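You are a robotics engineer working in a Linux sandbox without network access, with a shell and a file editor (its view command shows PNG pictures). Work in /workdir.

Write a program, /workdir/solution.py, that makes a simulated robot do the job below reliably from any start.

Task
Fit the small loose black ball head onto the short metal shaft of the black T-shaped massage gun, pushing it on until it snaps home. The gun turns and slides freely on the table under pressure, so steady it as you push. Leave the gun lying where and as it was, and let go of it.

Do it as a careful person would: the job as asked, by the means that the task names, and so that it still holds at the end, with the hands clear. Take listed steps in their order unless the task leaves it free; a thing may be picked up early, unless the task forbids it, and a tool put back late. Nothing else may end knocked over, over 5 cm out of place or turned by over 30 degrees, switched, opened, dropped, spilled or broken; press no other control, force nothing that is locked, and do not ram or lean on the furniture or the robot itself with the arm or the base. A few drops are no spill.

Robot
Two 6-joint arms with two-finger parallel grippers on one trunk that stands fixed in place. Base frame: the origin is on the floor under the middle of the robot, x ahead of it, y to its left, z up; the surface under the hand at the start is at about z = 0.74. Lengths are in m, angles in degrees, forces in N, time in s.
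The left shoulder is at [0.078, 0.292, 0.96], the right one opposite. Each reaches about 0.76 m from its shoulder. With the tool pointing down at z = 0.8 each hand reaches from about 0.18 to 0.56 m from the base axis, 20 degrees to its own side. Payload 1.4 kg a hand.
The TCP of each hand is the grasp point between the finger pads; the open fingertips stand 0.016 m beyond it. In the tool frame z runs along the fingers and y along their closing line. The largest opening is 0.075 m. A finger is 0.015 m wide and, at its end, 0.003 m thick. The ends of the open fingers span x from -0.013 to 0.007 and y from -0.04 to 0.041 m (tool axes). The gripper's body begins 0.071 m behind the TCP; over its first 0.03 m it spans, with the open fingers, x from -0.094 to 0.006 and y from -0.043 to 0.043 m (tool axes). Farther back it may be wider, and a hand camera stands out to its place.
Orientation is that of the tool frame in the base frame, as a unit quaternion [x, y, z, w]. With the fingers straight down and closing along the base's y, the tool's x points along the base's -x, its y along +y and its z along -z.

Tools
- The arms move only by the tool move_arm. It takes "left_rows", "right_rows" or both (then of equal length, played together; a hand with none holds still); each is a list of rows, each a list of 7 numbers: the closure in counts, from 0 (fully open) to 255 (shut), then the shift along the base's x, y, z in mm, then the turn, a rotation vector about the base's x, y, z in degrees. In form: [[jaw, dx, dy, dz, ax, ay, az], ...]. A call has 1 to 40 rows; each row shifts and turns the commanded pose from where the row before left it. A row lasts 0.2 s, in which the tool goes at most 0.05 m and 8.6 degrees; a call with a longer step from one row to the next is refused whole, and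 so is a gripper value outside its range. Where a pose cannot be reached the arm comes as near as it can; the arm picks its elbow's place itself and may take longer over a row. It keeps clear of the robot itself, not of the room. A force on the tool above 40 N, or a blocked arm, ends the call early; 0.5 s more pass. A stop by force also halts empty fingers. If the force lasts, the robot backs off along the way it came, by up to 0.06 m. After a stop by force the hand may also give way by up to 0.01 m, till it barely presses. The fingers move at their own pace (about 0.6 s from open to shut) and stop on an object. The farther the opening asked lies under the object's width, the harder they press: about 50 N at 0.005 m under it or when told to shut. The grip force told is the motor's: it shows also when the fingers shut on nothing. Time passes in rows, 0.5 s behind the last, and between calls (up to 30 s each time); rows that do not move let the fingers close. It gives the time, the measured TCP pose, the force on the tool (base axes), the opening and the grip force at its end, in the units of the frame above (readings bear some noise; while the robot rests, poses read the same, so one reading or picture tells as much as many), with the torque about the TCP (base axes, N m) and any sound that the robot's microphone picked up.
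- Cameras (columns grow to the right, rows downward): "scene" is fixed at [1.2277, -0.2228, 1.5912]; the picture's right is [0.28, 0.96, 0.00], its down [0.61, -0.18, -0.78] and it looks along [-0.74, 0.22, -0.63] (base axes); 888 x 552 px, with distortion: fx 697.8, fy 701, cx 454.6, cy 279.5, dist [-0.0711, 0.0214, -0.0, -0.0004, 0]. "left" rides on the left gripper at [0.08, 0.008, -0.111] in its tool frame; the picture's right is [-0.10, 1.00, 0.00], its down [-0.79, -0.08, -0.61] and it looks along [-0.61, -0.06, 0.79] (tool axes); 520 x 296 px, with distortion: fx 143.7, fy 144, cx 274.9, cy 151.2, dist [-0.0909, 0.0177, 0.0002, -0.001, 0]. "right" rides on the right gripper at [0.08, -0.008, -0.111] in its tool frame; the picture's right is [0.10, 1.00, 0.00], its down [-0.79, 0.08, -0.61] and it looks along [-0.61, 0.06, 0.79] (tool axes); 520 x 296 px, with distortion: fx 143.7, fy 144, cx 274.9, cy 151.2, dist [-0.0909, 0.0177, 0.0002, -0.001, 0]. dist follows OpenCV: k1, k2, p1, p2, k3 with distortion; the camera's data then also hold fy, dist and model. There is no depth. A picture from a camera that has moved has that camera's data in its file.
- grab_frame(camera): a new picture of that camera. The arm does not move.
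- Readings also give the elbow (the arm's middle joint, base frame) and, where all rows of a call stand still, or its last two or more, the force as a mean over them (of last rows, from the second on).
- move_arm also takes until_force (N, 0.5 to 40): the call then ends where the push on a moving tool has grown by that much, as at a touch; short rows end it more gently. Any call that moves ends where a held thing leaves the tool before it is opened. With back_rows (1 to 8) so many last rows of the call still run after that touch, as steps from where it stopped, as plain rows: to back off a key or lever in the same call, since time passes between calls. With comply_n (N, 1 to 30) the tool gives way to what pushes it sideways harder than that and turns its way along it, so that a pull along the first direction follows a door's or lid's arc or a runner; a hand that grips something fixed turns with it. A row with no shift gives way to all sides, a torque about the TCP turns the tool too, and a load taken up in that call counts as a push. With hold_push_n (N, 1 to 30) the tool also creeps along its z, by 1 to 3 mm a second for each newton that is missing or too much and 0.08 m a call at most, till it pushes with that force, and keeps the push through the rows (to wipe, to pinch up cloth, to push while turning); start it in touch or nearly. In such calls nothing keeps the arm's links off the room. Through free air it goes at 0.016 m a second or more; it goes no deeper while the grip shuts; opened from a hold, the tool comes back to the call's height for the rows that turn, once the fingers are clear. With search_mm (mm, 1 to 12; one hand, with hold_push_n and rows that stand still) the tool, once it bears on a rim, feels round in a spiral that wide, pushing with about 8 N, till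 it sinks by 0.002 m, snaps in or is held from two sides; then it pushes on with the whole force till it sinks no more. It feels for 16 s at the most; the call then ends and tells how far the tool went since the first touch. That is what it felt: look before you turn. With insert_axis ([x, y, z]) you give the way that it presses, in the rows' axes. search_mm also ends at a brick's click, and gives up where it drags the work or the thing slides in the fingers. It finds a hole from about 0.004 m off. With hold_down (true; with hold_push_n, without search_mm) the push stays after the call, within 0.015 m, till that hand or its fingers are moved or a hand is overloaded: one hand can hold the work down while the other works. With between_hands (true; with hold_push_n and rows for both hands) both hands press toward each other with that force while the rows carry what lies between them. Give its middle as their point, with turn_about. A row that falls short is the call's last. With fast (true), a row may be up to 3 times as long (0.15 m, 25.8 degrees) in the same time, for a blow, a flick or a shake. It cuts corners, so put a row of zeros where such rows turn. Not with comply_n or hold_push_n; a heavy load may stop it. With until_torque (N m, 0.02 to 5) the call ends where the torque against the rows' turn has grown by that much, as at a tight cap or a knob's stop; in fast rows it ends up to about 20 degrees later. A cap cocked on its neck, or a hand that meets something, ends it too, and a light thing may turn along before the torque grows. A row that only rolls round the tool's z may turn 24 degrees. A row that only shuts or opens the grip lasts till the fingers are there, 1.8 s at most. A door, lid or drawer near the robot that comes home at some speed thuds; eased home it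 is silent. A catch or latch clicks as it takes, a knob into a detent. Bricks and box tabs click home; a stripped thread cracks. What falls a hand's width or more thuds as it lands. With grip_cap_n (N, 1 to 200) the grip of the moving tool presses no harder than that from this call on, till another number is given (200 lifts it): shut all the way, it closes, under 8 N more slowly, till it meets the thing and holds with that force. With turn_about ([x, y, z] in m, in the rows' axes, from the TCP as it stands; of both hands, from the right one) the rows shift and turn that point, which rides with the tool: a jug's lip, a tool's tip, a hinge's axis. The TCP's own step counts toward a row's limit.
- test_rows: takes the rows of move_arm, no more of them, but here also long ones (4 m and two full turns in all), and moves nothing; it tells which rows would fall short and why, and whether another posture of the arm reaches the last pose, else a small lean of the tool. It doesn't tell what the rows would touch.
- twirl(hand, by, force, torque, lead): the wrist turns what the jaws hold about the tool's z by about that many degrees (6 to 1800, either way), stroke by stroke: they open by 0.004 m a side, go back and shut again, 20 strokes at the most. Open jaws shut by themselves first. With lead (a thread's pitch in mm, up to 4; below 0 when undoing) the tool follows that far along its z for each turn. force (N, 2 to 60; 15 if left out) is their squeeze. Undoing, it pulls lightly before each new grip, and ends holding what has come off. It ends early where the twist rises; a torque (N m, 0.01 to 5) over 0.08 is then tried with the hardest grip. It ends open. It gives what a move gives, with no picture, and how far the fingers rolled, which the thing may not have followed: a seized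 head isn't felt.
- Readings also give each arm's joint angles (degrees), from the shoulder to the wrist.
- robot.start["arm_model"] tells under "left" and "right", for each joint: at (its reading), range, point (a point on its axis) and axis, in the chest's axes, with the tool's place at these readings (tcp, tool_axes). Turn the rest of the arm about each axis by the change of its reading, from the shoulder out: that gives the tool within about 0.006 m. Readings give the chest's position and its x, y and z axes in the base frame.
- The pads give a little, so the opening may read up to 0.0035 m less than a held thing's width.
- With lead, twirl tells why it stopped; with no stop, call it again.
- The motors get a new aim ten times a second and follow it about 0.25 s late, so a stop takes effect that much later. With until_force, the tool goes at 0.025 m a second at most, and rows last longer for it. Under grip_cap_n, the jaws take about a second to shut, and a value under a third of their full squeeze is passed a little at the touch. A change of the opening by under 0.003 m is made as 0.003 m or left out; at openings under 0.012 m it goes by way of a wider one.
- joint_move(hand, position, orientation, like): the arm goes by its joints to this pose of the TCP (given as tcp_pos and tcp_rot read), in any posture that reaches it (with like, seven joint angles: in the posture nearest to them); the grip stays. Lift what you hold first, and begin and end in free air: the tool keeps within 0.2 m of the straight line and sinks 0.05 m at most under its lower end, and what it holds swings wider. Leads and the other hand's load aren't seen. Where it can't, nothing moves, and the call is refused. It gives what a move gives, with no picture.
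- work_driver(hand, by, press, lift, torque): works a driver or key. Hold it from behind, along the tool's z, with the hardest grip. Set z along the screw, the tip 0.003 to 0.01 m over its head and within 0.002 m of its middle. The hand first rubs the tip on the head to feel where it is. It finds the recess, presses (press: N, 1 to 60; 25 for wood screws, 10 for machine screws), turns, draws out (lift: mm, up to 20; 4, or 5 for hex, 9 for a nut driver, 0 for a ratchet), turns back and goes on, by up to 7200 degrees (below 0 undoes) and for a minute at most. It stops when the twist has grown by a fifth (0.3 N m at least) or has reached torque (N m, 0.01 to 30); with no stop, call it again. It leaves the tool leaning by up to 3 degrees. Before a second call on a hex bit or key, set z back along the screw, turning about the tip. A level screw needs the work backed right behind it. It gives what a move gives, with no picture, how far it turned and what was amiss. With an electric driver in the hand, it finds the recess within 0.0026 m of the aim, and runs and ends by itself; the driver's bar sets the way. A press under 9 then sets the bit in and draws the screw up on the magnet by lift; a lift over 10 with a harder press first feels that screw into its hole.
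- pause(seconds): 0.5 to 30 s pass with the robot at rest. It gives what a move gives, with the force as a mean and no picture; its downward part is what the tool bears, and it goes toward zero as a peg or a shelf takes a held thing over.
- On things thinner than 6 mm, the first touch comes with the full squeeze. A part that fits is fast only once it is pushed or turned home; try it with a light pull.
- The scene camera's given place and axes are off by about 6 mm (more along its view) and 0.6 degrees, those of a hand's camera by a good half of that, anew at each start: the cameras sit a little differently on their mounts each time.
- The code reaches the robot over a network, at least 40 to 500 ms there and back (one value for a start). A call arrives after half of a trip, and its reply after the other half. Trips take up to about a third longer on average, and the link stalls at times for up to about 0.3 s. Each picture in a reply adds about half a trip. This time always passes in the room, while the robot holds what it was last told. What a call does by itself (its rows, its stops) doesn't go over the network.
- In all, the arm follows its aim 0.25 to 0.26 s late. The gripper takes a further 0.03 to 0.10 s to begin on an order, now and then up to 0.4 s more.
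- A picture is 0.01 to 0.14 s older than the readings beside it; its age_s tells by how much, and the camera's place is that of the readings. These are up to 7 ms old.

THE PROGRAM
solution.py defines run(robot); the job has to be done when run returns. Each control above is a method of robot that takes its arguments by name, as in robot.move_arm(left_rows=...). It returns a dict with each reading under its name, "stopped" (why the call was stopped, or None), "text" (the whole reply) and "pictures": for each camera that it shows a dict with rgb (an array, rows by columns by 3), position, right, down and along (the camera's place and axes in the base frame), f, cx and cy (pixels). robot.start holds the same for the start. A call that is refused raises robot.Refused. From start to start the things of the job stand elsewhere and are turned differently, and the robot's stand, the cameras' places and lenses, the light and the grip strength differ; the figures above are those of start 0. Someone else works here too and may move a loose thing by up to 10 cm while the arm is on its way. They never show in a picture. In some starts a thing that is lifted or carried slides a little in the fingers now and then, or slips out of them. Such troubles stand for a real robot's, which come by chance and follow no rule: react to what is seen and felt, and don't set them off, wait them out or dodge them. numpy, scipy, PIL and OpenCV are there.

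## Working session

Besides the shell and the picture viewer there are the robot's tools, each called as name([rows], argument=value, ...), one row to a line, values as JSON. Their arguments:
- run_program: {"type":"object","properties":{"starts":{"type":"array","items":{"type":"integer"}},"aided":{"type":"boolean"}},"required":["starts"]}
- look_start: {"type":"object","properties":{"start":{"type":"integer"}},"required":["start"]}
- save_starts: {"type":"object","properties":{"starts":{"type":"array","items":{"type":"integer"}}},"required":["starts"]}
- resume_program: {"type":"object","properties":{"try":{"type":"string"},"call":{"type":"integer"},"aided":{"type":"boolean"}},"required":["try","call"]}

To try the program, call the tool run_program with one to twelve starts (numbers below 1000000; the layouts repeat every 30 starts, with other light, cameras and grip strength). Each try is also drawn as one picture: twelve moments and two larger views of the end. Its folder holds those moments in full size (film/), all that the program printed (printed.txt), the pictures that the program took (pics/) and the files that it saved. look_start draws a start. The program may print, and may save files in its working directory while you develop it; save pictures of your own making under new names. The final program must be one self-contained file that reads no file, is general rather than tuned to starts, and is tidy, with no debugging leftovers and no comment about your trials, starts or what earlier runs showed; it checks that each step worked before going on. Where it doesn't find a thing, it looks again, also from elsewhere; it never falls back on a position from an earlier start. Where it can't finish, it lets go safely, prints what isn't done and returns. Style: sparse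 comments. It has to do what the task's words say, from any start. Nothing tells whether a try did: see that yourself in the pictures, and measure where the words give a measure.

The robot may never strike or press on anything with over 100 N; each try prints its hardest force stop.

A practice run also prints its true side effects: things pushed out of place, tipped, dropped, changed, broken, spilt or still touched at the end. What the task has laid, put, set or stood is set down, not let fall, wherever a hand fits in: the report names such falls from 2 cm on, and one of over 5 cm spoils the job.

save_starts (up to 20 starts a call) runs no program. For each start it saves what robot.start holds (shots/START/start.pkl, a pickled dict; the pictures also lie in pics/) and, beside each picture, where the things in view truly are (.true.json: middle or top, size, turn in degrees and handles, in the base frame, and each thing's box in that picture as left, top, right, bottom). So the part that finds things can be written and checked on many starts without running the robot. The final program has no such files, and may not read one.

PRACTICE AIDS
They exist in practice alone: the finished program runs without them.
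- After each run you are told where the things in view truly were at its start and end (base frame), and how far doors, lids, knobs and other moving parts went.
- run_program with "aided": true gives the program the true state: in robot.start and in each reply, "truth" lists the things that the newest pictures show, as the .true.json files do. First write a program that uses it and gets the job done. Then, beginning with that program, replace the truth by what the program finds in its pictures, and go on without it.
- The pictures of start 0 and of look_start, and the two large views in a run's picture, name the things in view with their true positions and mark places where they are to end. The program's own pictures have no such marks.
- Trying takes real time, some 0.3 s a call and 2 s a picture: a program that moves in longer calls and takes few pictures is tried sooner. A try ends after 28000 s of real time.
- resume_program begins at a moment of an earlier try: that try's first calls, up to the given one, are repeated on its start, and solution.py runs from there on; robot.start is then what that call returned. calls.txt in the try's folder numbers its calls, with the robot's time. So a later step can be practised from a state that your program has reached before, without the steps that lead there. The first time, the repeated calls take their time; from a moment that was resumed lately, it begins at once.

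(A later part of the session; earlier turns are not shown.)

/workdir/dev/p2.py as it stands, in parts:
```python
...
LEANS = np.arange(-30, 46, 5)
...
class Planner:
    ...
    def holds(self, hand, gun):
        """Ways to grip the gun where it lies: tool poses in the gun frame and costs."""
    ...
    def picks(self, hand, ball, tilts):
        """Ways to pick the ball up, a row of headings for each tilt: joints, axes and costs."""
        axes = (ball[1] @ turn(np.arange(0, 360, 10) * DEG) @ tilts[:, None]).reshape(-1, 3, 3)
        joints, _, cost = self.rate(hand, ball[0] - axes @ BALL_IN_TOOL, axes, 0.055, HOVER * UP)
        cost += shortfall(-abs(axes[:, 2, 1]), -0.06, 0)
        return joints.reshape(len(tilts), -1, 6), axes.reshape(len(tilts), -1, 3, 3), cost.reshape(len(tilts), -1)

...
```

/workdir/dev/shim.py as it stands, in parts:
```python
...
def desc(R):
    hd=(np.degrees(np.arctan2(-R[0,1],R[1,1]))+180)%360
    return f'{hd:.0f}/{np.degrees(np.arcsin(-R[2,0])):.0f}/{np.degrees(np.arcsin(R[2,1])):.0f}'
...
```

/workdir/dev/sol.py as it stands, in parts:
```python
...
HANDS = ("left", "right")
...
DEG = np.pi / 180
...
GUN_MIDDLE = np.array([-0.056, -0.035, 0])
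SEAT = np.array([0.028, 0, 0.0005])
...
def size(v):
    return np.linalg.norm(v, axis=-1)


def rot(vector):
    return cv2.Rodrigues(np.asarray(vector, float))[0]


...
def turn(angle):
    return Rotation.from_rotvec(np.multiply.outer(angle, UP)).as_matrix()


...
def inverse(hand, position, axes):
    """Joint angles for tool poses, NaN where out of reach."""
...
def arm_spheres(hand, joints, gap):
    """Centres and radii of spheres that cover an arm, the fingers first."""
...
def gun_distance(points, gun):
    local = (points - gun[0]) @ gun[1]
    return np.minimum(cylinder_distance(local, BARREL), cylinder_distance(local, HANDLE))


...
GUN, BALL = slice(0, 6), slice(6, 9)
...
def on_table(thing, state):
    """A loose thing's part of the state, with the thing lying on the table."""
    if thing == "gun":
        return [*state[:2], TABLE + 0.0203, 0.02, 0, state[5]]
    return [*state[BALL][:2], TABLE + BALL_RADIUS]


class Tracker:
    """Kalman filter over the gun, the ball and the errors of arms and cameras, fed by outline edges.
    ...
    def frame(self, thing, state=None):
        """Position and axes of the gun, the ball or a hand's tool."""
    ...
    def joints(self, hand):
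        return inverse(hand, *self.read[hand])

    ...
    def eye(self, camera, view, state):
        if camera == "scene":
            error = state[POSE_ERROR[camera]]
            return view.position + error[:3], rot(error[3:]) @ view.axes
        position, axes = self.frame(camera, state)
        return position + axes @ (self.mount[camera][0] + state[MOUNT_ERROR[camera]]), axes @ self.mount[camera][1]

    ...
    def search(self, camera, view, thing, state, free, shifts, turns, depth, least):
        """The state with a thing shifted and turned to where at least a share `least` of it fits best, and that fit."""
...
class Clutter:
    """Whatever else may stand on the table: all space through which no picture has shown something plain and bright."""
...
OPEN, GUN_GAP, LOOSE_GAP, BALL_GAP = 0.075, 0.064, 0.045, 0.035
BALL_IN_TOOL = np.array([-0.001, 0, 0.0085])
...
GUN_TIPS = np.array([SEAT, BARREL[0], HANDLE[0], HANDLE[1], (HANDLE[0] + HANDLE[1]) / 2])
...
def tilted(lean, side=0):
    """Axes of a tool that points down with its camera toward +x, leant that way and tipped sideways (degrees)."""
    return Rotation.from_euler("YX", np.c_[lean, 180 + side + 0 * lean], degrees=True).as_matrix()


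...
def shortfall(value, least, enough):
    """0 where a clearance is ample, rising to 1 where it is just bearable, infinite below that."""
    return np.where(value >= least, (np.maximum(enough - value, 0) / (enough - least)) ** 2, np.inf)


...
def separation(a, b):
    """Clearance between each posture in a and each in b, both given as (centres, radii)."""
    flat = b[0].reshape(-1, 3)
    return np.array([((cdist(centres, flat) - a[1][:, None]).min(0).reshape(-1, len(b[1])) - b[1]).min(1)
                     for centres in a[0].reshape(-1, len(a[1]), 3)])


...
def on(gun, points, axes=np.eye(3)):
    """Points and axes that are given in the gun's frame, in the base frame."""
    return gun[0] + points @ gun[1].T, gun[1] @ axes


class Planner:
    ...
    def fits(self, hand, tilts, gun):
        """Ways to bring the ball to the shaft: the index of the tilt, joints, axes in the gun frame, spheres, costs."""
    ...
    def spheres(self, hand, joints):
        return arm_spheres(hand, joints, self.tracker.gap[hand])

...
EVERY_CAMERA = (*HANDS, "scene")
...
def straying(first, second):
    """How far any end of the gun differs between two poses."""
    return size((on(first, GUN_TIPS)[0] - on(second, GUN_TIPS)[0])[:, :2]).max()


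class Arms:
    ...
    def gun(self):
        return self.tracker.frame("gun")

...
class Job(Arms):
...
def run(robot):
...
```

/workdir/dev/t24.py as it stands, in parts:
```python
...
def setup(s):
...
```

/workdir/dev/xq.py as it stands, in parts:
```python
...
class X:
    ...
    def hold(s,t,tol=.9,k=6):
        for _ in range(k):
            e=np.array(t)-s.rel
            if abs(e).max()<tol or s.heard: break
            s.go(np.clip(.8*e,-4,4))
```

```bash
cd /workdir; cat dev/t25.py; echo ------; cat dev/t24.py; ls shots | tr '\n' ' '
```

```text
"""t25.py : cost of the plan with the ball in hand after the gun has been moved"""
from t24 import *
rng=np.random.default_rng(1)
for s in range(30):
    k,P=setup(s); B=(k.state[BALL].copy(),np.eye(3)); p=P.plan(B); k.bearer=p['carrier']; g=k.state[:2].copy(); o=[]
    for a in np.arange(6)*np.pi/3+rng.uniform(0,1):
        k.state[:2]=g+rng.uniform(.05,.1)*np.array([np.cos(a),np.sin(a)])
        if k.state[0]<.3 or gun_distance(B[0],k.frame('gun'))<.03: continue
        q=P.plan(held=p['pick']); t=f"{q['cost']:.1f}"
        if q['cost']>2.5: t+=f"({P.plan(P.set_down(p['carrier'],B[0],p['pick']))['cost']:.1f})"
        o.append(t)
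    print(s,p['carrier'][0],f"{p['cost']:.1f}",g*1000,*o,flush=True)
------
"""t24.py : plans for all layouts from true poses, for several side-tilt weights"""
import sys,pickle,glob,os,time,json,numpy as np
os.environ['OMP_NUM_THREADS']='1'
sys.path.insert(0,'/workdir/dev')
import sol
from sol import *
np.set_printoptions(precision=0,suppress=True,linewidth=250)
def desc(R):
    hd=(np.degrees(np.arctan2(-R[0,1],R[1,1]))+180)%360
    return f'{hd:.0f}/{np.degrees(np.arcsin(-R[2,0])):.0f}/{np.degrees(np.arcsin(R[2,1])):.0f}'
def setup(s):
    st=pickle.load(open(f'/workdir/shots/{s}/start.pkl','rb')); k=Tracker(st); P=Planner(k)
    T=json.load(open(glob.glob(f'/workdir/shots/{s}/pics/*scene*.true.json')[0])); T=T if isinstance(T,list) else [v for v in T.values() if isinstance(v,list)][0]
    T={t['name']:t for t in T}; g,b=T['massage gun'],np.array(T['ball head']['centre'])
    G=turn(g['yaw']*DEG); seat=np.array(g['centre'])+G@[.046,.047,.001]
    k.state[GUN]=np.r_[seat+G@(GUN_MIDDLE-SEAT),0.02,0,g['yaw']*DEG]; k.state[GUN]=on_table('gun',k.state); k.state[BALL]=b
    cy=[(np.r_[b[:2]+o,.74],np.r_[b[:2]+o,top],r+.01) for o,r,top in(([.188,-.157],.044,.837),([.188,-.255],.038,1.005))]
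    P.clutter.distance=lambda p:np.maximum(np.min([cylinder_distance(p,c) for c in cy],0),0)
    return k,P
def show(k,p):
    G=p['place'] or k.frame('gun')
    return f"{p['cost']:.2f} {p['carrier'][0]} h{p['hold'][0][:2]*1000} {desc(p['hold'][1])} f{desc(p['fit'])} {np.r_[(G[0]+G[1]@GUN_MIDDLE-k.state[:3])[:2]*1000,rotvec(G[1]@k.frame('gun')[1].T)[2]/DEG].round().astype(int) if p['place'] else ''}"
if __name__=='__main__':
  for s in range(30):
    k,P=setup(s); B=(k.state[BALL],np.eye(3)); p=P.plan(B); o=show(k,p)
    if 0:
        f=Planner.fits
        def fits(s,*a):
            r=f(s,*a); return (*r[:4],r[4]+1000*r[2][:,2,1]**2)
        Planner.fits=fits; o+='  ||  '+show(k,P.plan(B)); Planner.fits=f
    print(s,o,flush=True)
0 1 10 11 12 13 14 15 16 17 18 19 2 20 21 22 23 24 25 26 27 28 29 3 4 5 6 7 8 9 
```

```bash
cd /workdir; python - <<'E'
import glob,re,collections
d=collections.defaultdict(list)
for f in sorted(glob.glob('runs/*/events.pkl')):
    m=re.search(r'(\d+)_start(\d+)',f); 
    if 'survey' in open(f.replace('events.pkl','log.txt')).read(3000): d[int(m[2])%30].append(m[0])
for l in range(30): print(l,d[l][-3:])
E
python - <<'E'
import pickle
st,EV=pickle.load(open('/workdir/runs/063_start130/events.pkl','rb'))
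print([(e[0],e[1][0] if isinstance(e[1][0],str) else '',e[3]) for e in EV[:20]])
print(st.keys())
E
head -40 /workdir/runs/063_start130/log.txt | cut -c1-200
```

```text
0 ['052_start120']
1 ['052_start121', '053_start121']
2 ['052_start122']
3 ['052_start123']
4 ['052_start124', '053_start124']
5 []
6 []
7 []
8 []
9 []
10 ['047_start100', '048_start100', '063_start130']
11 ['046_start101', '047_start101']
12 ['046_start102']
13 ['048_start103', '049_start103', '051_start103']
14 ['046_start104']
15 ['049_start105']
16 ['049_start106']
17 ['049_start107', '051_start107']
18 ['049_start108']
19 ['049_start109']
20 ['049_start110']
21 ['051_start111']
22 ['046_start52', '051_start112']
23 ['051_start113']
24 ['051_start114']
25 ['051_start115']
26 ['051_start116']
27 ['052_start117']
28 ['046_start58', '052_start118', '053_start118']
29 ['048_start59', '049_start59', '052_start119']
[('follow', '', 0), ('calibrate', 'left', 0), ('calibrate', 'right', 0), ('see', 'scene', 0), ('see', 'left', 0), ('see', 'right', 0), ('follow', '', 1), ('follow', '', 2), ('see', 'left', 3), ('see', 'right', 4), ('see', 'scene', 5), ('see', 'scene', 6), ('see', 'scene', 7), ('follow', '', 8), ('see', 'left', 9), ('follow', '', 10), ('follow', '', 11), ('see', 'left', 12), ('follow', '', 13), ('see', 'left', 14)]
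dict_keys(['stopped', 'text', 'clock', 'left_tcp_pos', 'left_tcp_rot', 'left_wrist_force', 'left_ft_torque', 'left_finger_gap', 'left_grasp_force', 'left_joint angles', 'left_elbow', 'right_tcp_pos', 'right_tcp_rot', 'right_wrist_force', 'right_ft_torque', 'right_finger_gap', 'right_grasp_force', 'right_joint angles', 'right_elbow', 'chest position', 'chest axes', 'truth', 'pictures', 'arm_model'])
L   0 scene ss c1 g69/100 b100/100 est[-141.5 -274.9   -0.9] true[-141.6 -274.3   -6. ] tilt0/1 dg[ 1.6  3.7 -0.1]-0.4 db[-0.5  3.8 -0. ]
L   0 left  ss c6 g76/79 b100/100 l71/71 est[-141.8 -275.1   -1. ] true[-141.6 -274.3   -6. ] tilt0/1 dg[ 1.4 -3.6 -0.1]-0.3 db[-0. -4. -0.]
L   0 right ss c2 g60/68 b100/100 r79/79 est[-141.9 -275.3   -1. ] true[-141.6 -274.3   -6. ] tilt0/1 dg[ 0.2 -4.1 -0. ]-0.4 db[-1.7 -4.5 -0. ]
# survey
    1   7.5 move l5 p[  359.7   298.8  1025.1] F[-1.  -1.7 -3.2] g75.0 true[-141.6 -274.3   -6. ] t0 
    2  10.4 move r11 p[ 360.6 -299.  1028.7] F[ 5.   0.   3.2] g75.0 true[-141.6 -274.3   -6. ] t0 
L   3 left  ss c1 g96/100 b100/100 l98/100 est[-142.  -275.3   -1.2] true[-141.6 -274.3   -6. ] tilt0/1 dg[ 0.4 -4.7 -0. ]-0.3 db[-1.2 -5.3 -0. ]
L   4 right ss c3 g93/100 b100/100 r73/100 est[-142.2 -274.8   -0.5] true[-141.6 -274.3   -6. ] tilt0/1 dg[-0.2 -4.2 -0. ]-0.2 db[-1.9 -4.5  0. ]
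L   5 scene ss c1 g71/100 b100/100 est[-141.9 -274.9   -0.9] true[-141.6 -274.3   -6. ] tilt0/1 dg[-0.2 -4.1 -0. ]-0.3 db[-1.8 -4.4 -0. ]
# take_both
# fetch_ball
# locate gun
L   6 scene ss c0 g71/100 b100/100 est[-141.9 -274.8   -1.1] true[-141.6 -274.3   -6. ] tilt0/1 dg[-0.2 -4.  -0.1]-0.2 db[-1.6 -4.2 -0. ]
# locate ball
L   7 scene ss c0 g71/100 b100/100 est[-141.8 -274.8   -1.3] true[-141.6 -274.3   -6. ] tilt0/1 dg[-0.2 -4.  -0.1]-0.2 db[-1.6 -4.1 -0. ]
# plan 2.34 carrier left hold [-96.   -0.8] 184/30/7 fit 180/-30/0 pick 230/-30/0 slide[  0   0  80] 1.1s
# close_in left ball [-1.   0.   8.5] [ 2.   0.7  1.6]
    8  18.7 move l14 p[370.5 -59.3 825.8] F[-0.1  1.1  0.3] g75.0 true[-141.6 -274.3   -6. ] t0 
L   9 left  ss c2 g27/38 b100/100 l98/100 est[-141.9 -274.9   -1.2] true[-141.6 -274.3   -6. ] tilt0/1 dg[-1.4 -4.2 -0.2]-0.2 db[-2.6 -4.5  0. ]
   10  21.2 move l6 p[371.5 -65.8 795.2] F[ 0.6  0.1  1.8] g75.0 true[-141.6 -274.3   -6. ] t0 
   11  22.8 move l4 p[368.5 -62.9 790. ] F[ 1.7 -0.1  1.3] g75.0 true[-141.6 -274.3   -6. ] t0 
L  12 left  hs c0 b100/100 l95/100 est[-141.9 -274.9   -1.2] true[-141.6 -274.3   -6. ] tilt0/1 dg[-1.5 -4.2 -0.2]-0.2 db[-2.7 -4.5  0. ]
   13  25.2 move l5 p[367.4 -63.1 770.9] F[-0.9  0.8  1.2] g75.0 true[-141.6 -274.3   -6. ] t0 
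L  14 left  hs c0 b100/100 l86/100 est[-141.9 -274.9   -1.2] true[-141.6 -274.3   -6. ] tilt0/1 dg[-1.5 -4.2 -0.2]-0.2 db[-2.7 -4.5  0. ]
   15  26.9 move l1 p[366.3 -62.4 769.3] F[-1.8  1.3  1.2] g55.0 true[-141.6 -274.3   -6. ] t0 
   16  28.5 move l4 p[369.4 -63.8 765.7] F[-0.7  1.2  0.8] g55.0 true[-141.6 -274.3   -6. ] t0 
   17  30.0 move l4 p[367.4 -62.5 762.4] F[ 2.4 -1.   0.7] g55.0 true[-141.6 -274.3   -6. ] t0 
L  18 left  hs c0 b96/100 est[-141.9 -274.9   -1.2] true[-141.6 -274.3   -6. ] tilt0/1 dg[-1.5 -4.2 -0.2]-0.2 db[-2.7 -4.5  0. ]
   19  32.0 move l4 p[366.9 -62.3 762.5] F[-2.   1.5  0.6] g55.0 true[-141.6 -274.3   -6. ] t0 
   20  33.6 move l4 p[367.1 -62.2 762.6] F[-2.4  1.8  0.5] g55.0 true[-141.6 -274.3   -6. ] t0 
   21  35.1 move l4 p[370.3 -63.9 767.4] F[-2.3  1.8  1. ] g55.0 true[-141.6 -274.3   -6. ] t0 
   22  36.7 move l4 p[370.1 -64.  767. ] F[ 1.5 -0.7  0.9] g55.0 true[-141.6 -274.3   -6. ] t0 
   23  38.2 move l4 p[367.5 -62.8 764. ] F[ 0.5  0.4  1.1] g55.0 true[-141.6 -274.3   -6. ] t0 
L  24 left  hs c0 b96/100 est[-141.9 -274.9   -1.2] true[-141.6 -274.3   -6. ] tilt0/1 dg[-1.6 -4.2 -0.2]-0.2 db[-2.8 -4.4  0. ]
   25  39.8 move l1 p[365.5 -61.2 760.9] F[ 1.9 -0.6  0.5] g46.0 true[-141.6 -274.3   -6. ] t0 
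   26  41.4 move l4 p[366.4 -61.9 761.1] F[-1.4  1.6  0.5] g46.0 true[-141.6 -274.3   -6. ] t0 
   27  42.9 move l4 p[368.  -63.3 762.5] F[-4.4  2.8  1.4] g46.0 true[-141.6 -274.3   -6. ] t0 
L  28 left  hs c0 b83/100 est[-141.9 -274.9   -1.2] true[-141.6 -274.3   -6. ] tilt0/1 dg[-1.6 -4.1 -0.2]-0.2 db[-2.8 -4.4  0. ]
   29  44.7 move l1 p[368.4 -63.  761.9] F[-3.1  2.4  0.9] g25.1 true[-140.6 -274.5   -6. ] t2 
   30  46.4 move l5 p[365.4 -61.1 809.8] F[-0.4  2.1 -3.9] g25.1 true[-144.3 -272.7   41. ] t1 
```

```bash
cd /workdir/dev; cat > mkclutter.py <<'E'
import sys,pickle,glob,re,os,numpy as np
os.environ['OMP_NUM_THREADS']='1'
sys.path.insert(0,'/workdir/dev')
from sol import *
out={}
for f in sorted(glob.glob('/workdir/runs/*/events.pkl'))[::-1]:
    l=int(re.search(r'_start(\d+)',f)[1])%30
    if l in out or 'survey' not in open(f.replace('events.pkl','log.txt')).read(3000) or f<'/workdir/runs/046': continue
    st,EV=pickle.load(open(f,'rb')); k=Tracker(st); c=None; n=0
    for name,a,T,_,g in EV[1:]:
        getattr(k,name)(*a)
        if name=='see':
            n+=1
            if n==3:
                c=Clutter(k)
                for cam in EVERY_CAMERA: c.carve(cam,st['pictures'][cam])
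            elif n>3: c.carve(*a)
            if n==6: break
    out[l]=(c.distances.astype(np.float32),k.state[:9].copy()); print(l,f,flush=True)
pickle.dump(out,open('clutter.pkl','wb'))
E
python mkclutter.py | wc -l
cat > kin.py <<'E'
"""kin.py A B [-v]: the job's logic on a perfect kinematic robot, with a person who moves things"""
import sys,pickle,glob,os,time,json,numpy as np,collections
os.environ['OMP_NUM_THREADS']='1'
sys.path.insert(0,'/workdir/dev')
import sol
from sol import *
from t24 import setup,desc
CL=pickle.load(open('/workdir/dev/clutter.pkl','rb'))
sol.WRIST_GIVE=sol.WRIST_GIVE*0
V='-v' in sys.argv
class Refused(Exception): pass
class World:
    Refused=Refused
    def __init__(w,layout,rng,mode):
        w.start=pickle.load(open(f'/workdir/shots/{layout}/start.pkl','rb')); k,P=setup(layout); w.cyl=P.clutter.distance
        w.layout=layout; w.gun=k.frame('gun'); w.ball=k.state[BALL].copy(); w.baxes=np.eye(3); w.rng=rng; w.mode=mode
        w.pose={h:k.read[h] for h in HANDS}; w.gap={h:.075 for h in HANDS}; w.hold={}; w.home=False; w.n=0; w.moved=False; w.notes=[]; w.rest=w.gun; w.near=[9,9]; w.picks=0; w.path=0
    def person(w,thing):
        for _ in range(50):
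            a=w.rng.uniform(0,7); d=w.rng.uniform(.04,.1)*np.array([np.cos(a),np.sin(a),0])
            g,b=(w.gun[0]+d,w.gun[1]),w.ball
            if thing=='ball': g,b=w.gun,w.ball+d
            if (g[0]+g[1]@GUN_MIDDLE)[0]>.3 and b[0]>.28 and gun_distance(b*[1,1,0]+[0,0,.755],g)>.04 and w.cyl(on(g,GUN_TIPS)[0]).min()>.04 and w.cyl(b)>.04: break
        w.gun,w.ball,w.rest,w.moved=g,b,g,True; w.notes.append(f'{thing}{(d[:2]*1000).round().astype(int)}')
    def reply(w,**e):
        r={'stopped':None,**e}
        for h in HANDS: r.update({h+'_tcp_pos':w.pose[h][0],h+'_tcp_rot':Rotation.from_matrix(w.pose[h][1]).as_quat(),h+'_finger_gap':w.gap[h],h+'_wrist_force':np.zeros(3)})
        return r
    def grab_frame(w,camera): w.n+=1; return w.reply(pictures={camera:None})
    def move_arm(w,**k):
        w.n+=1; e={}
        for i in range(len(next(iter(k.values())))):
          for name,rows in k.items():
            h=name[:-5]; row=np.array(rows[i],float); p,R=w.pose[h]; p,R=w.pose[h]=p+row[1:4]/1000,rot(row[4:]*DEG)@R; w.path+=size(row[1:4])/1000
            if row[0]==255:
                if h not in w.hold:
                    if size(p+R@BALL_IN_TOOL-w.ball)<.01: w.hold[h]=('ball',(w.ball-p)@R,R.T@w.baxes); w.gap[h]=.026; w.picks+=1
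                    elif gun_distance(p,w.gun)<0: w.hold[h]=('gun',(w.gun[0]-p)@R,R.T@w.gun[1]); w.gap[h]=.038
                    else: w.gap[h]=0
            else:
                w.gap[h]=OPEN*(1-row[0]/255)
                if w.hold.pop(h,[0])[0]=='ball' and not w.home:
                    w.ball[2]=.755; w.notes.append('down')
                    if w.baxes[2,2]>.97: w.baxes=np.eye(3)
            if h in w.hold:
                t,q,Q=w.hold[h]
                if t=='ball' and not w.home: w.ball,w.baxes=p+R@q,R@Q
                if t=='gun':
                    G=R@Q; G=turn(np.arctan2(G[1,0],G[0,0]))@rot([.02,0,0]); o=p+R@q; o[2]=w.gun[0][2]; w.gun=o,G
            if w.home: w.ball=on(w.gun,SEAT)[0]
            elif len(w.hold)==2 and size(w.ball-on(w.gun,SEAT)[0])<.0035: w.home=True; e['heard']='snap'
          S={h:arm_spheres(h,inverse(h,*w.pose[h]),w.gap[h]) for h in HANDS}
          w.near[0]=min(w.near[0],separation(S['left'],S['right']).min()); w.near[1]=min(w.near[1],min((w.cyl(c)+.01-r).min() for c,r in S.values()))
        if not w.moved and w.mode=='gun' and w.picks and w.ball[2]>.79: w.person('gun')
        if not w.moved and w.mode=='ball' and w.n>8: w.person('ball')
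        return w.reply(**e)
W=None
def see(k,camera,picture):
    k.state[9:]=0; o,G=W.gun; k.state[GUN]=np.r_[o+G@GUN_MIDDLE,.02,0,np.arctan2(G[1,0],G[0,0])]
    p,R=k.frame(k.bearer) if k.bearer else (np.zeros(3),np.eye(3)); k.state[BALL]=(W.ball-p)@R; k.known|={'gun','ball'}
    return {'gun':'seen','ball':'seen'}
Tracker.see=see; Tracker.calibrate=lambda *a:None
_d=Clutter.distance
def carve(c,*a):
    if W.layout in CL: c.distances=CL[W.layout][0]
    else: c.distance=W.cyl
Clutter.carve=carve
_w=Job.work
def work(s):
    try: return _w(s)
    except Trouble as e:
        import traceback; W.notes.append('T:'+'/'.join(f.name for f in traceback.extract_tb(e.__traceback__)[2:4])+':'+str(e)[:30])
        if V: r=s.robot; s.robot=None; pickle.dump(s,open('/tmp/job.pkl','wb')) if sum(n[:2]=='T:' for n in W.notes)==1 and W.layout in CL else 0; s.robot=r
        raise
Job.work=work
_p=Planner.plan
def plan(s,*a,**k):
    p=_p(s,*a,**k); W.notes.append(f"{'H' if k else 'p'}{p['cost']:.1f}{p.get('carrier',' ')[0]}{'s' if p.get('place') else ''}"); return p
Planner.plan=plan
def one(seed):
    global W
    mode=('none','gun','gun','gun','ball','gun','gun','gun')[seed//30%8]; W=World(seed%30,np.random.default_rng(seed),mode); t=time.time()
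    sol.run(W)
    bad=any(n[:2]=='T:' or n=='down' for n in W.notes)
    print('!!' if not W.home else '**' if bad else 'ok',seed,f'n{W.n} path{W.path:.1f} near{W.near[0]*1000:.0f}/{W.near[1]*1000:.0f} off{straying(W.gun,W.rest)*1000:.0f}',*W.notes,f'{time.time()-t:.0f}s',flush=True)
if __name__=='__main__':
    a=[x for x in sys.argv[1:] if x[0]!='-']
    for seed in (range(int(a[0]),int(a[1])) if '-l' not in sys.argv else map(int,a)): one(seed)
E
timeout 500 python kin.py 0 30 > /tmp/k0.txt 2>&1 & timeout 500 python kin.py 30 60 > /tmp/k1.txt 2>&1; wait; cat /tmp/k0.txt /tmp/k1.txt | cut -c1-220
```

```text
25
ok 0 n66 path2.0 near27/137 off0 p1.9rs H1.9rs 2s
ok 1 n58 path1.5 near29/47 off0 p1.3r H1.4r 1s
ok 2 n66 path2.4 near14/63 off0 p2.8rs H2.8rs p2.8ls 3s
ok 3 n58 path1.6 near37/50 off0 p2.0rs H2.1r 1s
ok 4 n64 path1.7 near47/81 off0 p3.1r H3.2rs p3.8rs 4s
ok 5 n59 path2.3 near30/131 off0 p0.2l H0.2l 1s
ok 6 n58 path1.5 near53/55 off0 p1.4r H1.5r 1s
ok 7 n58 path1.7 near20/85 off0 p1.2r H1.1r 1s
ok 8 n65 path2.1 near36/31 off0 p3.0rs H3.2rs p3.2rs 2s
ok 9 n58 path1.6 near50/42 off0 p1.7r H1.6r 1s
ok 10 n65 path2.0 near18/81 off0 p2.5rs H2.6rs p2.9rs 4s
ok 11 n59 path2.1 near56/109 off0 p0.7l H0.8l 1s
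ok 12 n59 path1.9 near10/108 off0 p0.8r H0.8r 1s
ok 13 n59 path2.7 near14/112 off0 p2.0l H2.0l 2s
ok 14 n58 path1.6 near45/70 off0 p0.9r H0.8r 0s
ok 15 n59 path1.7 near40/54 off0 p1.2r H1.0r 1s
ok 16 n59 path2.2 near46/60 off0 p0.7l H0.8l 0s
ok 17 n65 path2.0 near38/68 off0 p2.4rs H2.3rs 3s
ok 18 n59 path2.3 near38/96 off0 p2.4ls H1.8l 2s
ok 19 n66 path2.1 near25/126 off0 p1.3rs H1.4rs 2s
ok 20 n59 path2.1 near33/147 off0 p1.7l H1.5l 4s
ok 21 n58 path1.6 near42/69 off0 p1.7r H1.6r 1s
ok 22 n58 path1.6 near43/57 off0 p1.8rs H1.7r 1s
ok 23 n65 path2.4 near27/110 off0 p1.3ls H1.3ls 2s
ok 24 n65 path1.9 near44/41 off0 p2.4rs H2.3rs 2s
ok 25 n65 path2.2 near38/129 off0 p2.0ls H1.6ls 4s
ok 26 n65 path1.9 near37/123 off0 p2.1rs H2.1rs 3s
ok 27 n65 path2.3 near30/26 off0 p3.3rs H3.4rs p3.3rs 1s
ok 28 n64 path1.7 near46/69 off0 p2.4rs H2.5rs 1s
ok 29 n65 path1.8 near46/19 off0 p2.1rs H2.2rs 2s
ok 30 n65 path2.0 near13/137 off0 p1.9rs gun[-5 66] H2.2rs 2s
ok 31 n64 path1.5 near28/48 off0 p1.3r gun[44  2] H3.0rs p2.4rs 3s
ok 32 n65 path2.4 near14/63 off0 p2.8rs gun[32 67] H2.9rs p3.2ls 3s
ok 33 n58 path1.5 near44/50 off0 p2.0rs gun[-74   3] H0.9r 1s
ok 34 n65 path2.1 near22/81 off0 p3.1r gun[92  3] H27.6rs p27.9rs 3s
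ok 35 n59 path2.4 near12/139 off0 p0.2l gun[-48  47] H0.2l 1s
ok 36 n58 path1.6 near54/55 off0 p1.4r gun[19 61] H1.9r 1s
ok 37 n59 path1.7 near24/85 off0 p1.2r gun[ 17 -78] H1.0r 1s
ok 38 n58 path1.8 near33/16 off0 p3.0rs gun[-53 -14] H2.4r 1s
ok 39 n58 path1.5 near53/57 off0 p1.7r gun[-67 -26] H1.5r 1s
ok 40 n66 path2.1 near20/81 off0 p2.5rs gun[ 32 -75] H2.4rs 3s
ok 41 n65 path2.3 near62/99 off0 p0.7l gun[79 33] H1.8ls 1s
ok 42 n59 path1.8 near39/108 off0 p0.8r gun[ 43 -51] H0.7r 1s
ok 43 n59 path2.7 near15/115 off0 p2.0l gun[ -6 -42] H2.5l 2s
ok 44 n64 path1.6 near47/70 off0 p0.9r gun[36 42] H2.2rs 1s
ok 45 n65 path1.7 near42/28 off0 p1.2r gun[ 52 -72] H2.0rs 1s
ok 46 n59 path2.3 near47/68 off0 p0.7l gun[45  3] H0.9l 0s
ok 47 n64 path1.7 near40/68 off0 p2.4rs gun[ 39 -76] H2.0rs 3s
ok 48 n59 path2.5 near38/117 off0 p2.4ls gun[-69  31] H1.4l 2s
ok 49 n66 path2.4 near18/100 off0 p1.3rs gun[-62  43] H1.7rs 2s
ok 50 n59 path2.3 near35/147 off0 p1.7l gun[-7 79] H1.5l 3s
ok 51 n64 path1.8 near43/69 off0 p1.7r gun[56 18] H2.1rs 1s
ok 52 n58 path1.6 near48/48 off0 p1.8rs gun[-29 -69] H0.9r 1s
ok 53 n59 path2.3 near38/99 off0 p1.3ls gun[83  6] H1.6l 2s
ok 54 n65 path2.0 near44/41 off0 p2.4rs gun[ 1 71] H2.5rs p2.9rs 4s
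ok 55 n65 path2.4 near27/131 off0 p2.0ls gun[ 2 54] H1.6ls 4s
ok 56 n65 path1.8 near37/123 off0 p2.1rs gun[ 15 -38] H2.4rs 3s
ok 57 n66 path2.4 near30/26 off0 p3.3rs gun[  5 -68] H3.3rs p3.2rs 2s
ok 58 n58 path1.7 near41/69 off0 p2.4rs gun[-52  77] H1.4r 1s
ok 59 n65 path1.7 near46/23 off0 p2.1rs gun[-50 -74] H2.0rs 2s
```

```bash
cd /workdir/dev; timeout 570 python kin.py 60 240 > /tmp/k0.txt 2>&1 & timeout 570 python kin.py 270 480 > /tmp/k1.txt 2>&1; wait; cat /tmp/k0.txt /tmp/k1.txt | grep -c '^ok'; cat /tmp/k0.txt /tmp/k1.txt | grep -v '^ok' | cut -c1-330
```

```text
379
** 73 n93 path2.5 near34/83 off0 p2.0l gun[-55 -18] Hinf  p2.2rs down p2.2rs H2.0rs 6s
** 103 n93 path2.8 near34/83 off0 p2.0l gun[-31  44] Hinf  p2.2rs down p2.2rs H2.0rs 4s
Not done: the ball head is not fitted (no posture lets both hands work on the gun).
!! 108 n68 path1.1 near69/153 off0 p2.4ls gun[ 75 -22] Hinf  pinf  T:take_both/adopt:no posture lets both hands wor Hinf  pinf  T:take_both/adopt:no posture lets both hands wor Hinf  pinf  T:take_both/adopt:no posture lets both hands wor Hinf  pinf  T:take_both/adopt:no posture lets both hands wor Hinf  pinf  T:take_both/adopt:n
** 163 n127 path5.2 near14/28 off0 p2.0l gun[ 33 -25] H2.3l T:fit_ball/travel:the left arm did not get throu H3.9l p3.4l T:fit_ball/travel:the left arm did not get throu H7.1l p4.5rs down p4.5rs H4.5rs p4.5rs 13s
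** 193 n93 path2.5 near33/83 off0 p2.0l gun[-51 -21] Hinf  p2.1rs down p2.1rs H2.1rs 6s
Not done: the ball head is not fitted (no posture lets both hands work on the gun).
!! 318 n68 path1.1 near69/153 off0 p2.4ls gun[78 36] Hinf  pinf  T:take_both/adopt:no posture lets both hands wor Hinf  pinf  T:take_both/adopt:no posture lets both hands wor Hinf  pinf  T:take_both/adopt:no posture lets both hands wor Hinf  pinf  T:take_both/adopt:no posture lets both hands wor Hinf  pinf  T:take_both/adopt:no 
** 343 n127 path5.1 near20/33 off0 p2.0l gun[ 32 -31] H2.5l p2.1l T:fit_ball/travel:the left arm did not get throu H4.4l p3.6l T:fit_ball/travel:the left arm did not get throu H8.1l p4.4rs down p4.4rs H4.5rs p4.4rs 14s
Not done: the ball head is not fitted (no posture lets both hands work on the gun).
!! 348 n68 path1.1 near69/153 off0 p2.4ls gun[ 7 78] Hinf  pinf  T:take_both/adopt:no posture lets both hands wor Hinf  pinf  T:take_both/adopt:no posture lets both hands wor Hinf  pinf  T:take_both/adopt:no posture lets both hands wor Hinf  pinf  T:take_both/adopt:no posture lets both hands wor Hinf  pinf  T:take_both/adopt:no 
** 403 n93 path2.8 near30/83 off0 p2.0l gun[31 91] Hinf  p3.8rs down p3.8rs H3.7rs p3.8rs 3s
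** 433 n93 path2.7 near34/83 off0 p2.0l gun[-65  40] Hinf  p2.1rs down p2.1rs H1.9rs 4s
Not done: the ball head is not fitted (no posture lets both hands work on the gun).
!! 438 n68 path1.1 near69/153 off0 p2.4ls gun[ 78 -22] Hinf  pinf  T:take_both/adopt:no posture lets both hands wor Hinf  pinf  T:take_both/adopt:no posture lets both hands wor Hinf  pinf  T:take_both/adopt:no posture lets both hands wor Hinf  pinf  T:take_both/adopt:no posture lets both hands wor Hinf  pinf  T:take_both/adopt:n
```

```bash
cd /workdir/dev; grep -h -E '^.. (10|70|100|130|160|190|220|280|310|340|370|400|430|460) ' /tmp/k0.txt /tmp/k1.txt | cut -c1-200; cat > /tmp/t.py <<'E'
import kin
from kin import *
for d in [(-7,75),(-7,70),(-15,75),(0,80),(-7,85),(-30,70),(20,70)]:
    def person(w,thing):
        w.gun=w.rest=(w.gun[0]+np.r_[d,0]/1000,w.gun[1]); w.moved=True; w.notes.append(str(d))
    World.person=person; one(40)
E
PYTHONPATH=. python /tmp/t.py; python - <<'E'
import pickle,numpy as np
s,r,T=pickle.load(open('/workdir/runs/058_start130/probe.pkl','rb'))
print(s['text'][:1500])
E
sed -n 55,100p ../runs/054_start130/calls.txt | tr '\n' ';'
```

```text
ok 70 n65 path2.3 near18/81 off0 p2.5rs gun[-62  76] H2.7rs p2.1l 3s
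ok 100 n65 path1.9 near16/81 off0 p2.5rs gun[ 69 -32] H2.4rs 4s
ok 130 n73 path2.3 near16/81 off0 p2.5rs ball[-45  -1] p2.5rs H2.6rs p2.8rs 6s
ok 160 n66 path2.1 near15/55 off0 p2.5rs gun[-56 -51] H1.5rs 2s
ok 190 n66 path2.1 near32/70 off0 p2.5rs gun[-38 -25] H1.8rs 3s
ok 220 n65 path2.1 near18/81 off0 p2.5rs gun[51 -2] H2.5rs p2.2ls 3s
ok 280 n65 path2.1 near38/81 off0 p2.5rs gun[64 54] H3.4rs p3.7ls 4s
ok 310 n65 path2.2 near20/81 off0 p2.5rs gun[ -1 -81] H2.4rs 3s
ok 340 n65 path2.1 near18/81 off0 p2.5rs gun[ 65 -34] H2.5rs 3s
ok 370 n73 path2.5 near15/13 off0 p2.5rs ball[ 80 -40] p2.5rs H2.6rs p2.7rs 7s
ok 400 n65 path2.1 near31/81 off0 p2.5rs gun[14 76] H3.1rs p3.4rs 3s
ok 430 n66 path2.1 near18/81 off0 p2.5rs gun[ 41 -72] H2.4rs 3s
ok 460 n65 path2.0 near38/81 off0 p2.5rs gun[89 11] H2.8rs p3.5rs 4s
clock: 109.3
left_tcp_pos: [0.3741, 0.3589, 0.9098]
left_tcp_rot: [0.791, -0.566, 0.182, 0.142]
left_wrist_force: [-1.8, -1.7, -0.6]
left_ft_torque: [0.04, 0.03, -0.04]
left_finger_gap: 0.0251
left_grasp_force: 59.3
left_joint angles: [-30.9, 18.4, 0.0, 108.3, 60.4, 64.2, 76.3]
left_elbow: [0.1491, 0.353, 1.2108]
right_tcp_pos: [0.431, 0.1531, 0.7779]
right_tcp_rot: [0.892, -0.272, -0.265, -0.243]
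right_wrist_force: [-10.2, -8.4, 0.6]
right_ft_torque: [0.19, -0.05, -0.08]
right_finger_gap: 0.0366
right_grasp_force: 58.8
right_joint angles: [43.2, 77.8, 0.0, 29.6, 61.4, 49.0, -98.7]
right_elbow: [0.263, -0.11, 1.016]
right joints allow a turn about the tool's z of: [0.0, -10.0]
chest position: [-0.0001, -0.0, 0.9598]
chest axes: [[1.0, 0.0, 0.0], [0.0, 1.0, 0.0], [0.0, 0.0, 1.0]]
55 102.5 s grab_frame;56 104.5 s move_arm;57 104.8 s grab_frame;58 109.3 s move_arm;59 109.5 s grab_frame;60 110.3 s grab_frame;61 111.5 s move_arm;62 115.3 s move_arm;63 115.6 s grab_frame;64 116.1 s grab_frame;65 117.9 s move_arm;66 118.2 s grab_frame;67 118.7 s grab_frame;68 120.4 s move_arm;69 120.7 s grab_frame;70 121.2 s grab_frame;71 124.1 s move_arm;72 125.8 s move_arm;73 127.2 s move_arm;74 127.5 s grab_frame;75 128.3 s grab_frame;76 136.1 s move_arm;77 142.6 s move_arm;78 145.0 s move_arm;79 145.3 s grab_frame;80 147.3 s move_arm;81 148.8 s move_arm;82 150.4 s move_arm;83 152.0 s move_arm;84 153.7 s move_arm;85 154.8 s move_arm;86 156.5 s move_arm;87 156.8 s grab_frame;88 157.7 s grab_frame;89 158.6 s grab_frame;90 159.6 s grab_frame;91 163.7 s move_arm;92 169.9 s move_arm;93 170.1 s grab_frame;94 172.5 s move_arm;95 172.8 s grab_frame;96 175.0 s move_arm;97 175.4 s grab_frame;98 177.1 s move_arm;99 178.6 s move_arm;100 178.8 s grab_frame;Traceback (most recent call last):
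  File "/tmp/t.py", line 1, in <module>
    import kin
  File "/workdir/dev/kin.py", line 5, in <module>
    import sol
  File "/workdir/dev/sol.py", line 9, in <module>
    import cv2
ModuleNotFoundError: No module named 'cv2'
```

```bash
cd /workdir/dev; PYTHONPATH=.:$PYTHONPATH python /tmp/t.py; cat > /tmp/t2.py <<'E'
import kin,sol
from kin import *
np.set_printoptions(precision=3,suppress=True,linewidth=250)
s,r,T=pickle.load(open('/workdir/runs/058_start130/probe.pkl','rb'))
k=Tracker({**s,'pictures':pickle.load(open('/workdir/shots/10/start.pkl','rb'))['pictures']}); P=Planner(k); P.clutter.distances=CL[10][0]
T={t['name']:t for t in T}; g=T['massage gun']; G=turn(g['yaw']*DEG); seat=np.array(g['centre'])+G@[.046,.047,.001]
k.state[GUN]=np.r_[seat+G@(GUN_MIDDLE-SEAT),0.02,0,g['yaw']*DEG]; k.state[GUN]=on_table('gun',k.state); gun=k.frame('gun')
print(g['centre'],g['yaw'],k.joints('left')/DEG,k.joints('right')/DEG)
for lean in (-30,-20,-10,0,10,20):
  idx,j,ax,sp,c=P.fits('left',tilted(np.array([lean])),gun)
  ap=separation(P.spheres('right',k.joints('right')),sp)[0]; c=c+2*shortfall(ap,.015,.05)
  for i in np.argsort(c)[:3]:
    pos,A=on(gun,SEAT-ax[i]@BALL_IN_TOOL,ax[i]); goal=inverse('left',pos+gun[1]@APPROACH,A)
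    print(lean,desc(ax[i]),f'{c[i]:.2f} {ap[i]:.3f}',(goal/DEG).round(),P.way('left',k.joints('left'),goal,k.joints('right'))[0])
E
PYTHONPATH=.:$PYTHONPATH python /tmp/t2.py
```

```text
ok 40 n65 path2.2 near18/81 off0 p2.5rs (-7, 75) H2.9rs p3.3ls 4s
ok 40 n65 path2.2 near18/81 off0 p2.5rs (-7, 70) H2.9rs p3.3l 4s
ok 40 n65 path2.3 near18/81 off0 p2.5rs (-15, 75) H2.9rs p3.1ls 4s
ok 40 n65 path2.1 near38/81 off0 p2.5rs (0, 80) H3.0rs p3.4ls 4s
ok 40 n65 path2.1 near31/81 off0 p2.5rs (-7, 85) H3.1rs p3.3ls 4s
ok 40 n65 path2.3 near18/81 off0 p2.5rs (-30, 70) H2.7rs p2.8l 4s
ok 40 n65 path2.1 near31/81 off0 p2.5rs (20, 70) H3.1rs p3.6rs 4s
[0.416, 0.168, 0.761] 52.0 [ 30.916  18.409  94.561  60.431 -25.793 -76.272] [ 43.23   77.58   16.148  61.244  40.91  -98.639]
-30 216/-30/0 2.27 0.019 [ 12.  39.  88.  47. -28. -75.] -2.3176111092618057
-30 204/-30/0 2.49 0.020 [ 10.  45.  77.  58. -26. -63.] -2.015050025588003
-30 210/-30/0 2.61 0.019 [ 11.  42.  83.  52. -27. -69.] -2.3248098761169986
-20 174/-20/0 18.31 0.016 [  3.  51.  63.  69. -13. -41.] -2.064028550182992
-20 168/-20/0 24.97 0.019 [  2.  53.  59.  71. -11. -37.] -2.0405785154121796
-20 162/-20/0 28.29 0.023 [  1.  54.  56.  74. -10. -32.] -1.9439343826555548
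-10 174/-10/0 8.22 0.017 [  0.  43.  73.  58.  -6. -45.] -2.0856234519132633
-10 168/-10/0 10.93 0.021 [ -0.  44.  71.  60.  -6. -40.] -2.05950975943384
-10 162/-10/0 12.60 0.024 [ -1.  45.  69.  61.  -5. -35.] -1.9856713686648286
0 174/-0/0 5.53 0.018 [ -3.  36.  82.  49.   1. -49.] -2.2169904655229145
0 168/-0/0 7.53 0.019 [ -3.  37.  81.  50.   1. -43.] -2.179061119020395
0 162/-0/0 10.12 0.016 [ -4.  37.  80.  50.   1. -38.] -2.141922049164449
10 144/10/0 inf 0.005 [ -7.  30.  90.  37.   4. -23.] -2.1792449305088404
10 150/10/0 inf 0.006 [ -7.  30.  90.  38.   5. -28.] -2.205025481279939
10 156/10/0 inf 0.007 [ -7.  30.  90.  38.   6. -34.] -2.231675925400915
20 144/20/0 inf 0.004 [ -9.  23. 102.  24.   9. -24.] -2.2765858766719007
20 150/20/0 inf 0.003 [ -9.  24. 102.  25.  11. -30.] -2.2981916619753897
20 156/20/0 inf 0.002 [-10.  24. 101.  26.  13. -36.] -2.31974582184402
```

```bash
cd /workdir/dev; mkdir -p old054; cp p1.py p2.py p3.py old054/; cat > /tmp/t3.py <<'E'
import kin,sol
from kin import *
np.set_printoptions(precision=3,suppress=True,linewidth=250)
for l in range(30):
    k,P=setup(l); print(l,k.state[:2],round(k.state[5]/DEG),k.state[BALL][:2],end=' | ' if l%2==0 else '\n')
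for l,d in ((18,(75,-22)),(18,(7,78)),(13,(-55,-18)),(13,(31,91))):
    k,P=setup(l); P.clutter.distances=CL[l][0]; del P.clutter.distance; k.state[:2]+=np.array(d)/1000; g=k.frame('gun')
    print(l,d,{h:(len(P.holds(h,g)[2]),P.holds(h,g)[2].min(initial=np.inf).round(1)) for h in HANDS},{h:P.picks(h,(k.state[BALL],np.eye(3)),tilted(LEANS))[2].min().round(1) for h in HANDS})
E
PYTHONPATH=.:$PYTHONPATH python /tmp/t3.py
```

```text
0 [0.478 0.157] 27 [ 0.47 -0.11] | 1 [0.362 0.052] -71 [ 0.37 -0.11]
2 [0.305 0.226] 11 [ 0.37 -0.01] | 3 [0.502 0.064] -95 [ 0.42 -0.11]
4 [0.424 0.182] -149 [ 0.37 -0.06] | 5 [0.373 0.091] 59 [ 0.42 -0.11]
6 [0.428 0.156] -107 [ 0.47 -0.06] | 7 [0.392 0.126] 167 [ 0.42 -0.06]
8 [0.594 0.132] -109 [ 0.42 -0.06] | 9 [0.499 0.153] -110 [ 0.42 -0.06]
10 [0.372 0.186] 13 [ 0.37 -0.06] | 11 [0.442 0.151] 66 [ 0.42 -0.06]
12 [0.429 0.17 ] 178 [ 0.42 -0.06] | 13 [0.37  0.153] -116 [ 0.37 -0.11]
14 [0.362 0.154] -62 [ 0.42 -0.06] | 15 [0.319 0.096] -55 [ 0.37 -0.06]
16 [0.41  0.166] 122 [ 0.37 -0.06] | 17 [0.361 0.161] 2 [ 0.47 -0.06]
18 [0.561 0.054] 128 [ 0.47 -0.06] | 19 [0.464 0.115] 139 [ 0.47 -0.06]
20 [0.369 0.053] 46 [ 0.47 -0.11] | 21 [0.433 0.201] -83 [ 0.42 -0.11]
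22 [0.459 0.199] -89 [ 0.42 -0.06] | 23 [0.36  0.118] 135 [ 0.42 -0.06]
24 [0.428 0.22 ] -7 [ 0.42 -0.06] | 25 [ 0.371 -0.002] 143 [ 0.42 -0.11]
26 [0.456 0.081] 10 [ 0.42 -0.11] | 27 [0.6   0.211] -85 [ 0.42 -0.01]
28 [0.493 0.108] -77 [ 0.42 -0.11] | 29 [0.476 0.15 ] -18 [ 0.42 -0.06]
18 (75, -22) {'left': (2, np.float64(1.4)), 'right': (0, np.float64(inf))} {'left': np.float64(0.0), 'right': np.float64(0.0)}
18 (7, 78) {'left': (66, np.float64(0.1)), 'right': (0, np.float64(inf))} {'left': np.float64(0.0), 'right': np.float64(0.0)}
13 (-55, -18) {'left': (122, np.float64(0.4)), 'right': (96, np.float64(0.1))} {'left': np.float64(0.0), 'right': np.float64(0.0)}
13 (31, 91) {'left': (180, np.float64(1.3)), 'right': (0, np.float64(inf))} {'left': np.float64(0.0), 'right': np.float64(0.0)}
```

```bash
cd /workdir/dev; python - <<'E'
import re
s=open('kin.py').read()
s=s.replace("w.hold[h]=('gun',(w.gun[0]-p)@R,R.T@w.gun[1]); w.gap[h]=.038","w.twist(p,3); w.hold[h]=('gun',(w.gun[0]-p)@R,R.T@w.gun[1]); w.gap[h]=.038")
s=s.replace("    def reply(w,**e):","""    def twist(w,p,deg,mm=1.5):
        T=turn(w.rng.normal()*deg*DEG); w.gun=p+T@(w.gun[0]-p)+np.r_[w.rng.normal(size=2),0]*mm/1000,T@w.gun[1]
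    def reply(w,**e):""")
s=s.replace("        w.n+=1; e={}\n","        w.n+=1; e={}; g0=w.gun\n")
s=s.replace("        if not w.moved and w.mode=='gun'","""        for h in list(w.hold):
            if w.hold[h][0]=='gun' and straying(g0,w.gun)>.03:
                p,R=w.pose[h]; w.twist(p,3,4); w.hold[h]=('gun',(w.gun[0]-p)@R,R.T@w.gun[1])
                if w.home: w.ball=on(w.gun,SEAT)[0]
        if not w.moved and w.mode=='gun'""")
s=s.replace("w.gun=k.frame('gun'); w.ball","k.state[:2]+=rng.normal(size=2)*.004; k.state[5]+=rng.normal()*DEG; w.gun=k.frame('gun'); w.ball")
open('kin.py','w').write(s)
E
cat > ks.sh <<'E'
# ks.sh A B : kinematic stats
cd /workdir/dev; M=$(( ($1+$2)/2 )); timeout 575 python kin.py $1 $M > /tmp/k0.txt 2>&1 & timeout 575 python kin.py $M $2 > /tmp/k1.txt 2>&1; wait; cat /tmp/k0.txt /tmp/k1.txt > /tmp/k.txt
python - <<'P'
import re,numpy as np
L=[l for l in open('/tmp/k.txt')]; R=np.array([[float(x) for x in m.groups()] for l in L if (m:=re.search(r'n(\d+) path([\d.]+) near(-?\d+)/(-?\d+) off(\d+)',l))])
print(len(R),'ok',sum(l[:2]=='ok' for l in L),'calls',R[:,0].mean().round(),'path',R[:,1].mean().round(2),'arms',np.percentile(R[:,2],[0,2,10,50]),'clutter',np.percentile(R[:,3],[0,2,10,50]),'off',R[:,4].max())
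for l in L:
    if l[:2]!='ok': print(l.strip()[:230])
P
E
bash ks.sh 0 360
```

```text
360 ok 345 calls 66.0 path 2.02 arms [ 9.  13.  19.9 36. ] clutter [ 8.  19.  32.  73.5] off 10.0
** 62 n96 path3.4 near30/54 off0 p2.7ls gun[69 14] H6.1ls p3.0ls down p3.0ls H2.9ls p3.0ls 7s
** 73 n93 path2.6 near28/83 off0 p2.2l gun[44 31] Hinf  p3.5rs down p3.5rs H3.3rs p3.5rs 4s
** 105 n96 path2.1 near44/60 off2 p1.2r gun[12 92] H1.1r T:fit_ball/travel:the right arm did not get thro H1.6r T:fit_ball/travel:the right arm did not get thro H2.4r 1s
** 115 n88 path2.6 near9/109 off2 p2.0r gun[53 57] H5.0rs p2.1r down p2.1r H1.2r 12s
** 163 n96 path2.8 near34/83 off0 p2.1l gun[-12  69] Hinf  p3.4rs down p3.4rs H3.5rs p3.4rs 4s
Not done: the ball head is not fitted (no posture lets both hands work on the gun).
!! 198 n68 path1.1 near69/153 off0 p2.4ls gun[68  2] Hinf  pinf  T:take_both/adopt:no posture lets both hands wor Hinf  pinf  T:take_both/adopt:no posture lets both hands wor Hinf  pinf  T:take_both/adopt:no posture lets both hand
** 202 n103 path2.2 near54/36 off3 p2.0rs gun[  6 -58] H1.2r T:fit_ball/travel:a place is out of the right ha H1.8r T:fit_ball/travel:a place is out of the right ha H2.7rs p3.2rs 3s
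** 223 n96 path2.8 near34/83 off0 p2.0l gun[-47  67] Hinf  p2.3rs down p2.3rs H2.1rs 4s
** 235 n81 path2.2 near16/126 off0 p1.9rs gun[61 -1] H2.2r T:fit_ball/travel:the right arm did not get thro H3.5r p1.9r 7s
** 284 n83 path1.9 near43/70 off0 p0.9r gun[60 11] H2.4r T:fit_ball/travel:the right arm did not get thro H3.1rs p3.6rs 4s
** 294 n93 path2.4 near42/34 off0 p2.4rs gun[-39  46] H2.4rs T:fit_ball/travel:a place is out of the right ha H2.8rs p3.3rs 5s
** 313 n96 path2.8 near34/83 off0 p2.4l gun[-30  36] Hinf  p2.2rs down p2.2rs H2.0rs 4s
Not done: the ball head is not fitted (no posture lets both hands work on the gun).
!! 318 n68 path1.1 near69/153 off0 p2.5ls gun[50 45] Hinf  pinf  T:take_both/adopt:no posture lets both hands wor Hinf  pinf  T:take_both/adopt:no posture lets both hands wor Hinf  pinf  T:take_both/adopt:no posture lets both hand
** 343 n96 path2.6 near24/83 off0 p2.3l gun[46 36] Hinf  p3.4rs down p3.4rs H3.4rs p3.4rs 4s
Not done: the ball head is not fitted (no posture lets both hands work on the gun).
!! 348 n68 path1.1 near69/153 off0 p2.5ls gun[69 34] Hinf  pinf  T:take_both/adopt:no posture lets both hands wor Hinf  pinf  T:take_both/adopt:no posture lets both hands wor Hinf  pinf  T:take_both/adopt:no posture lets both hand
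```

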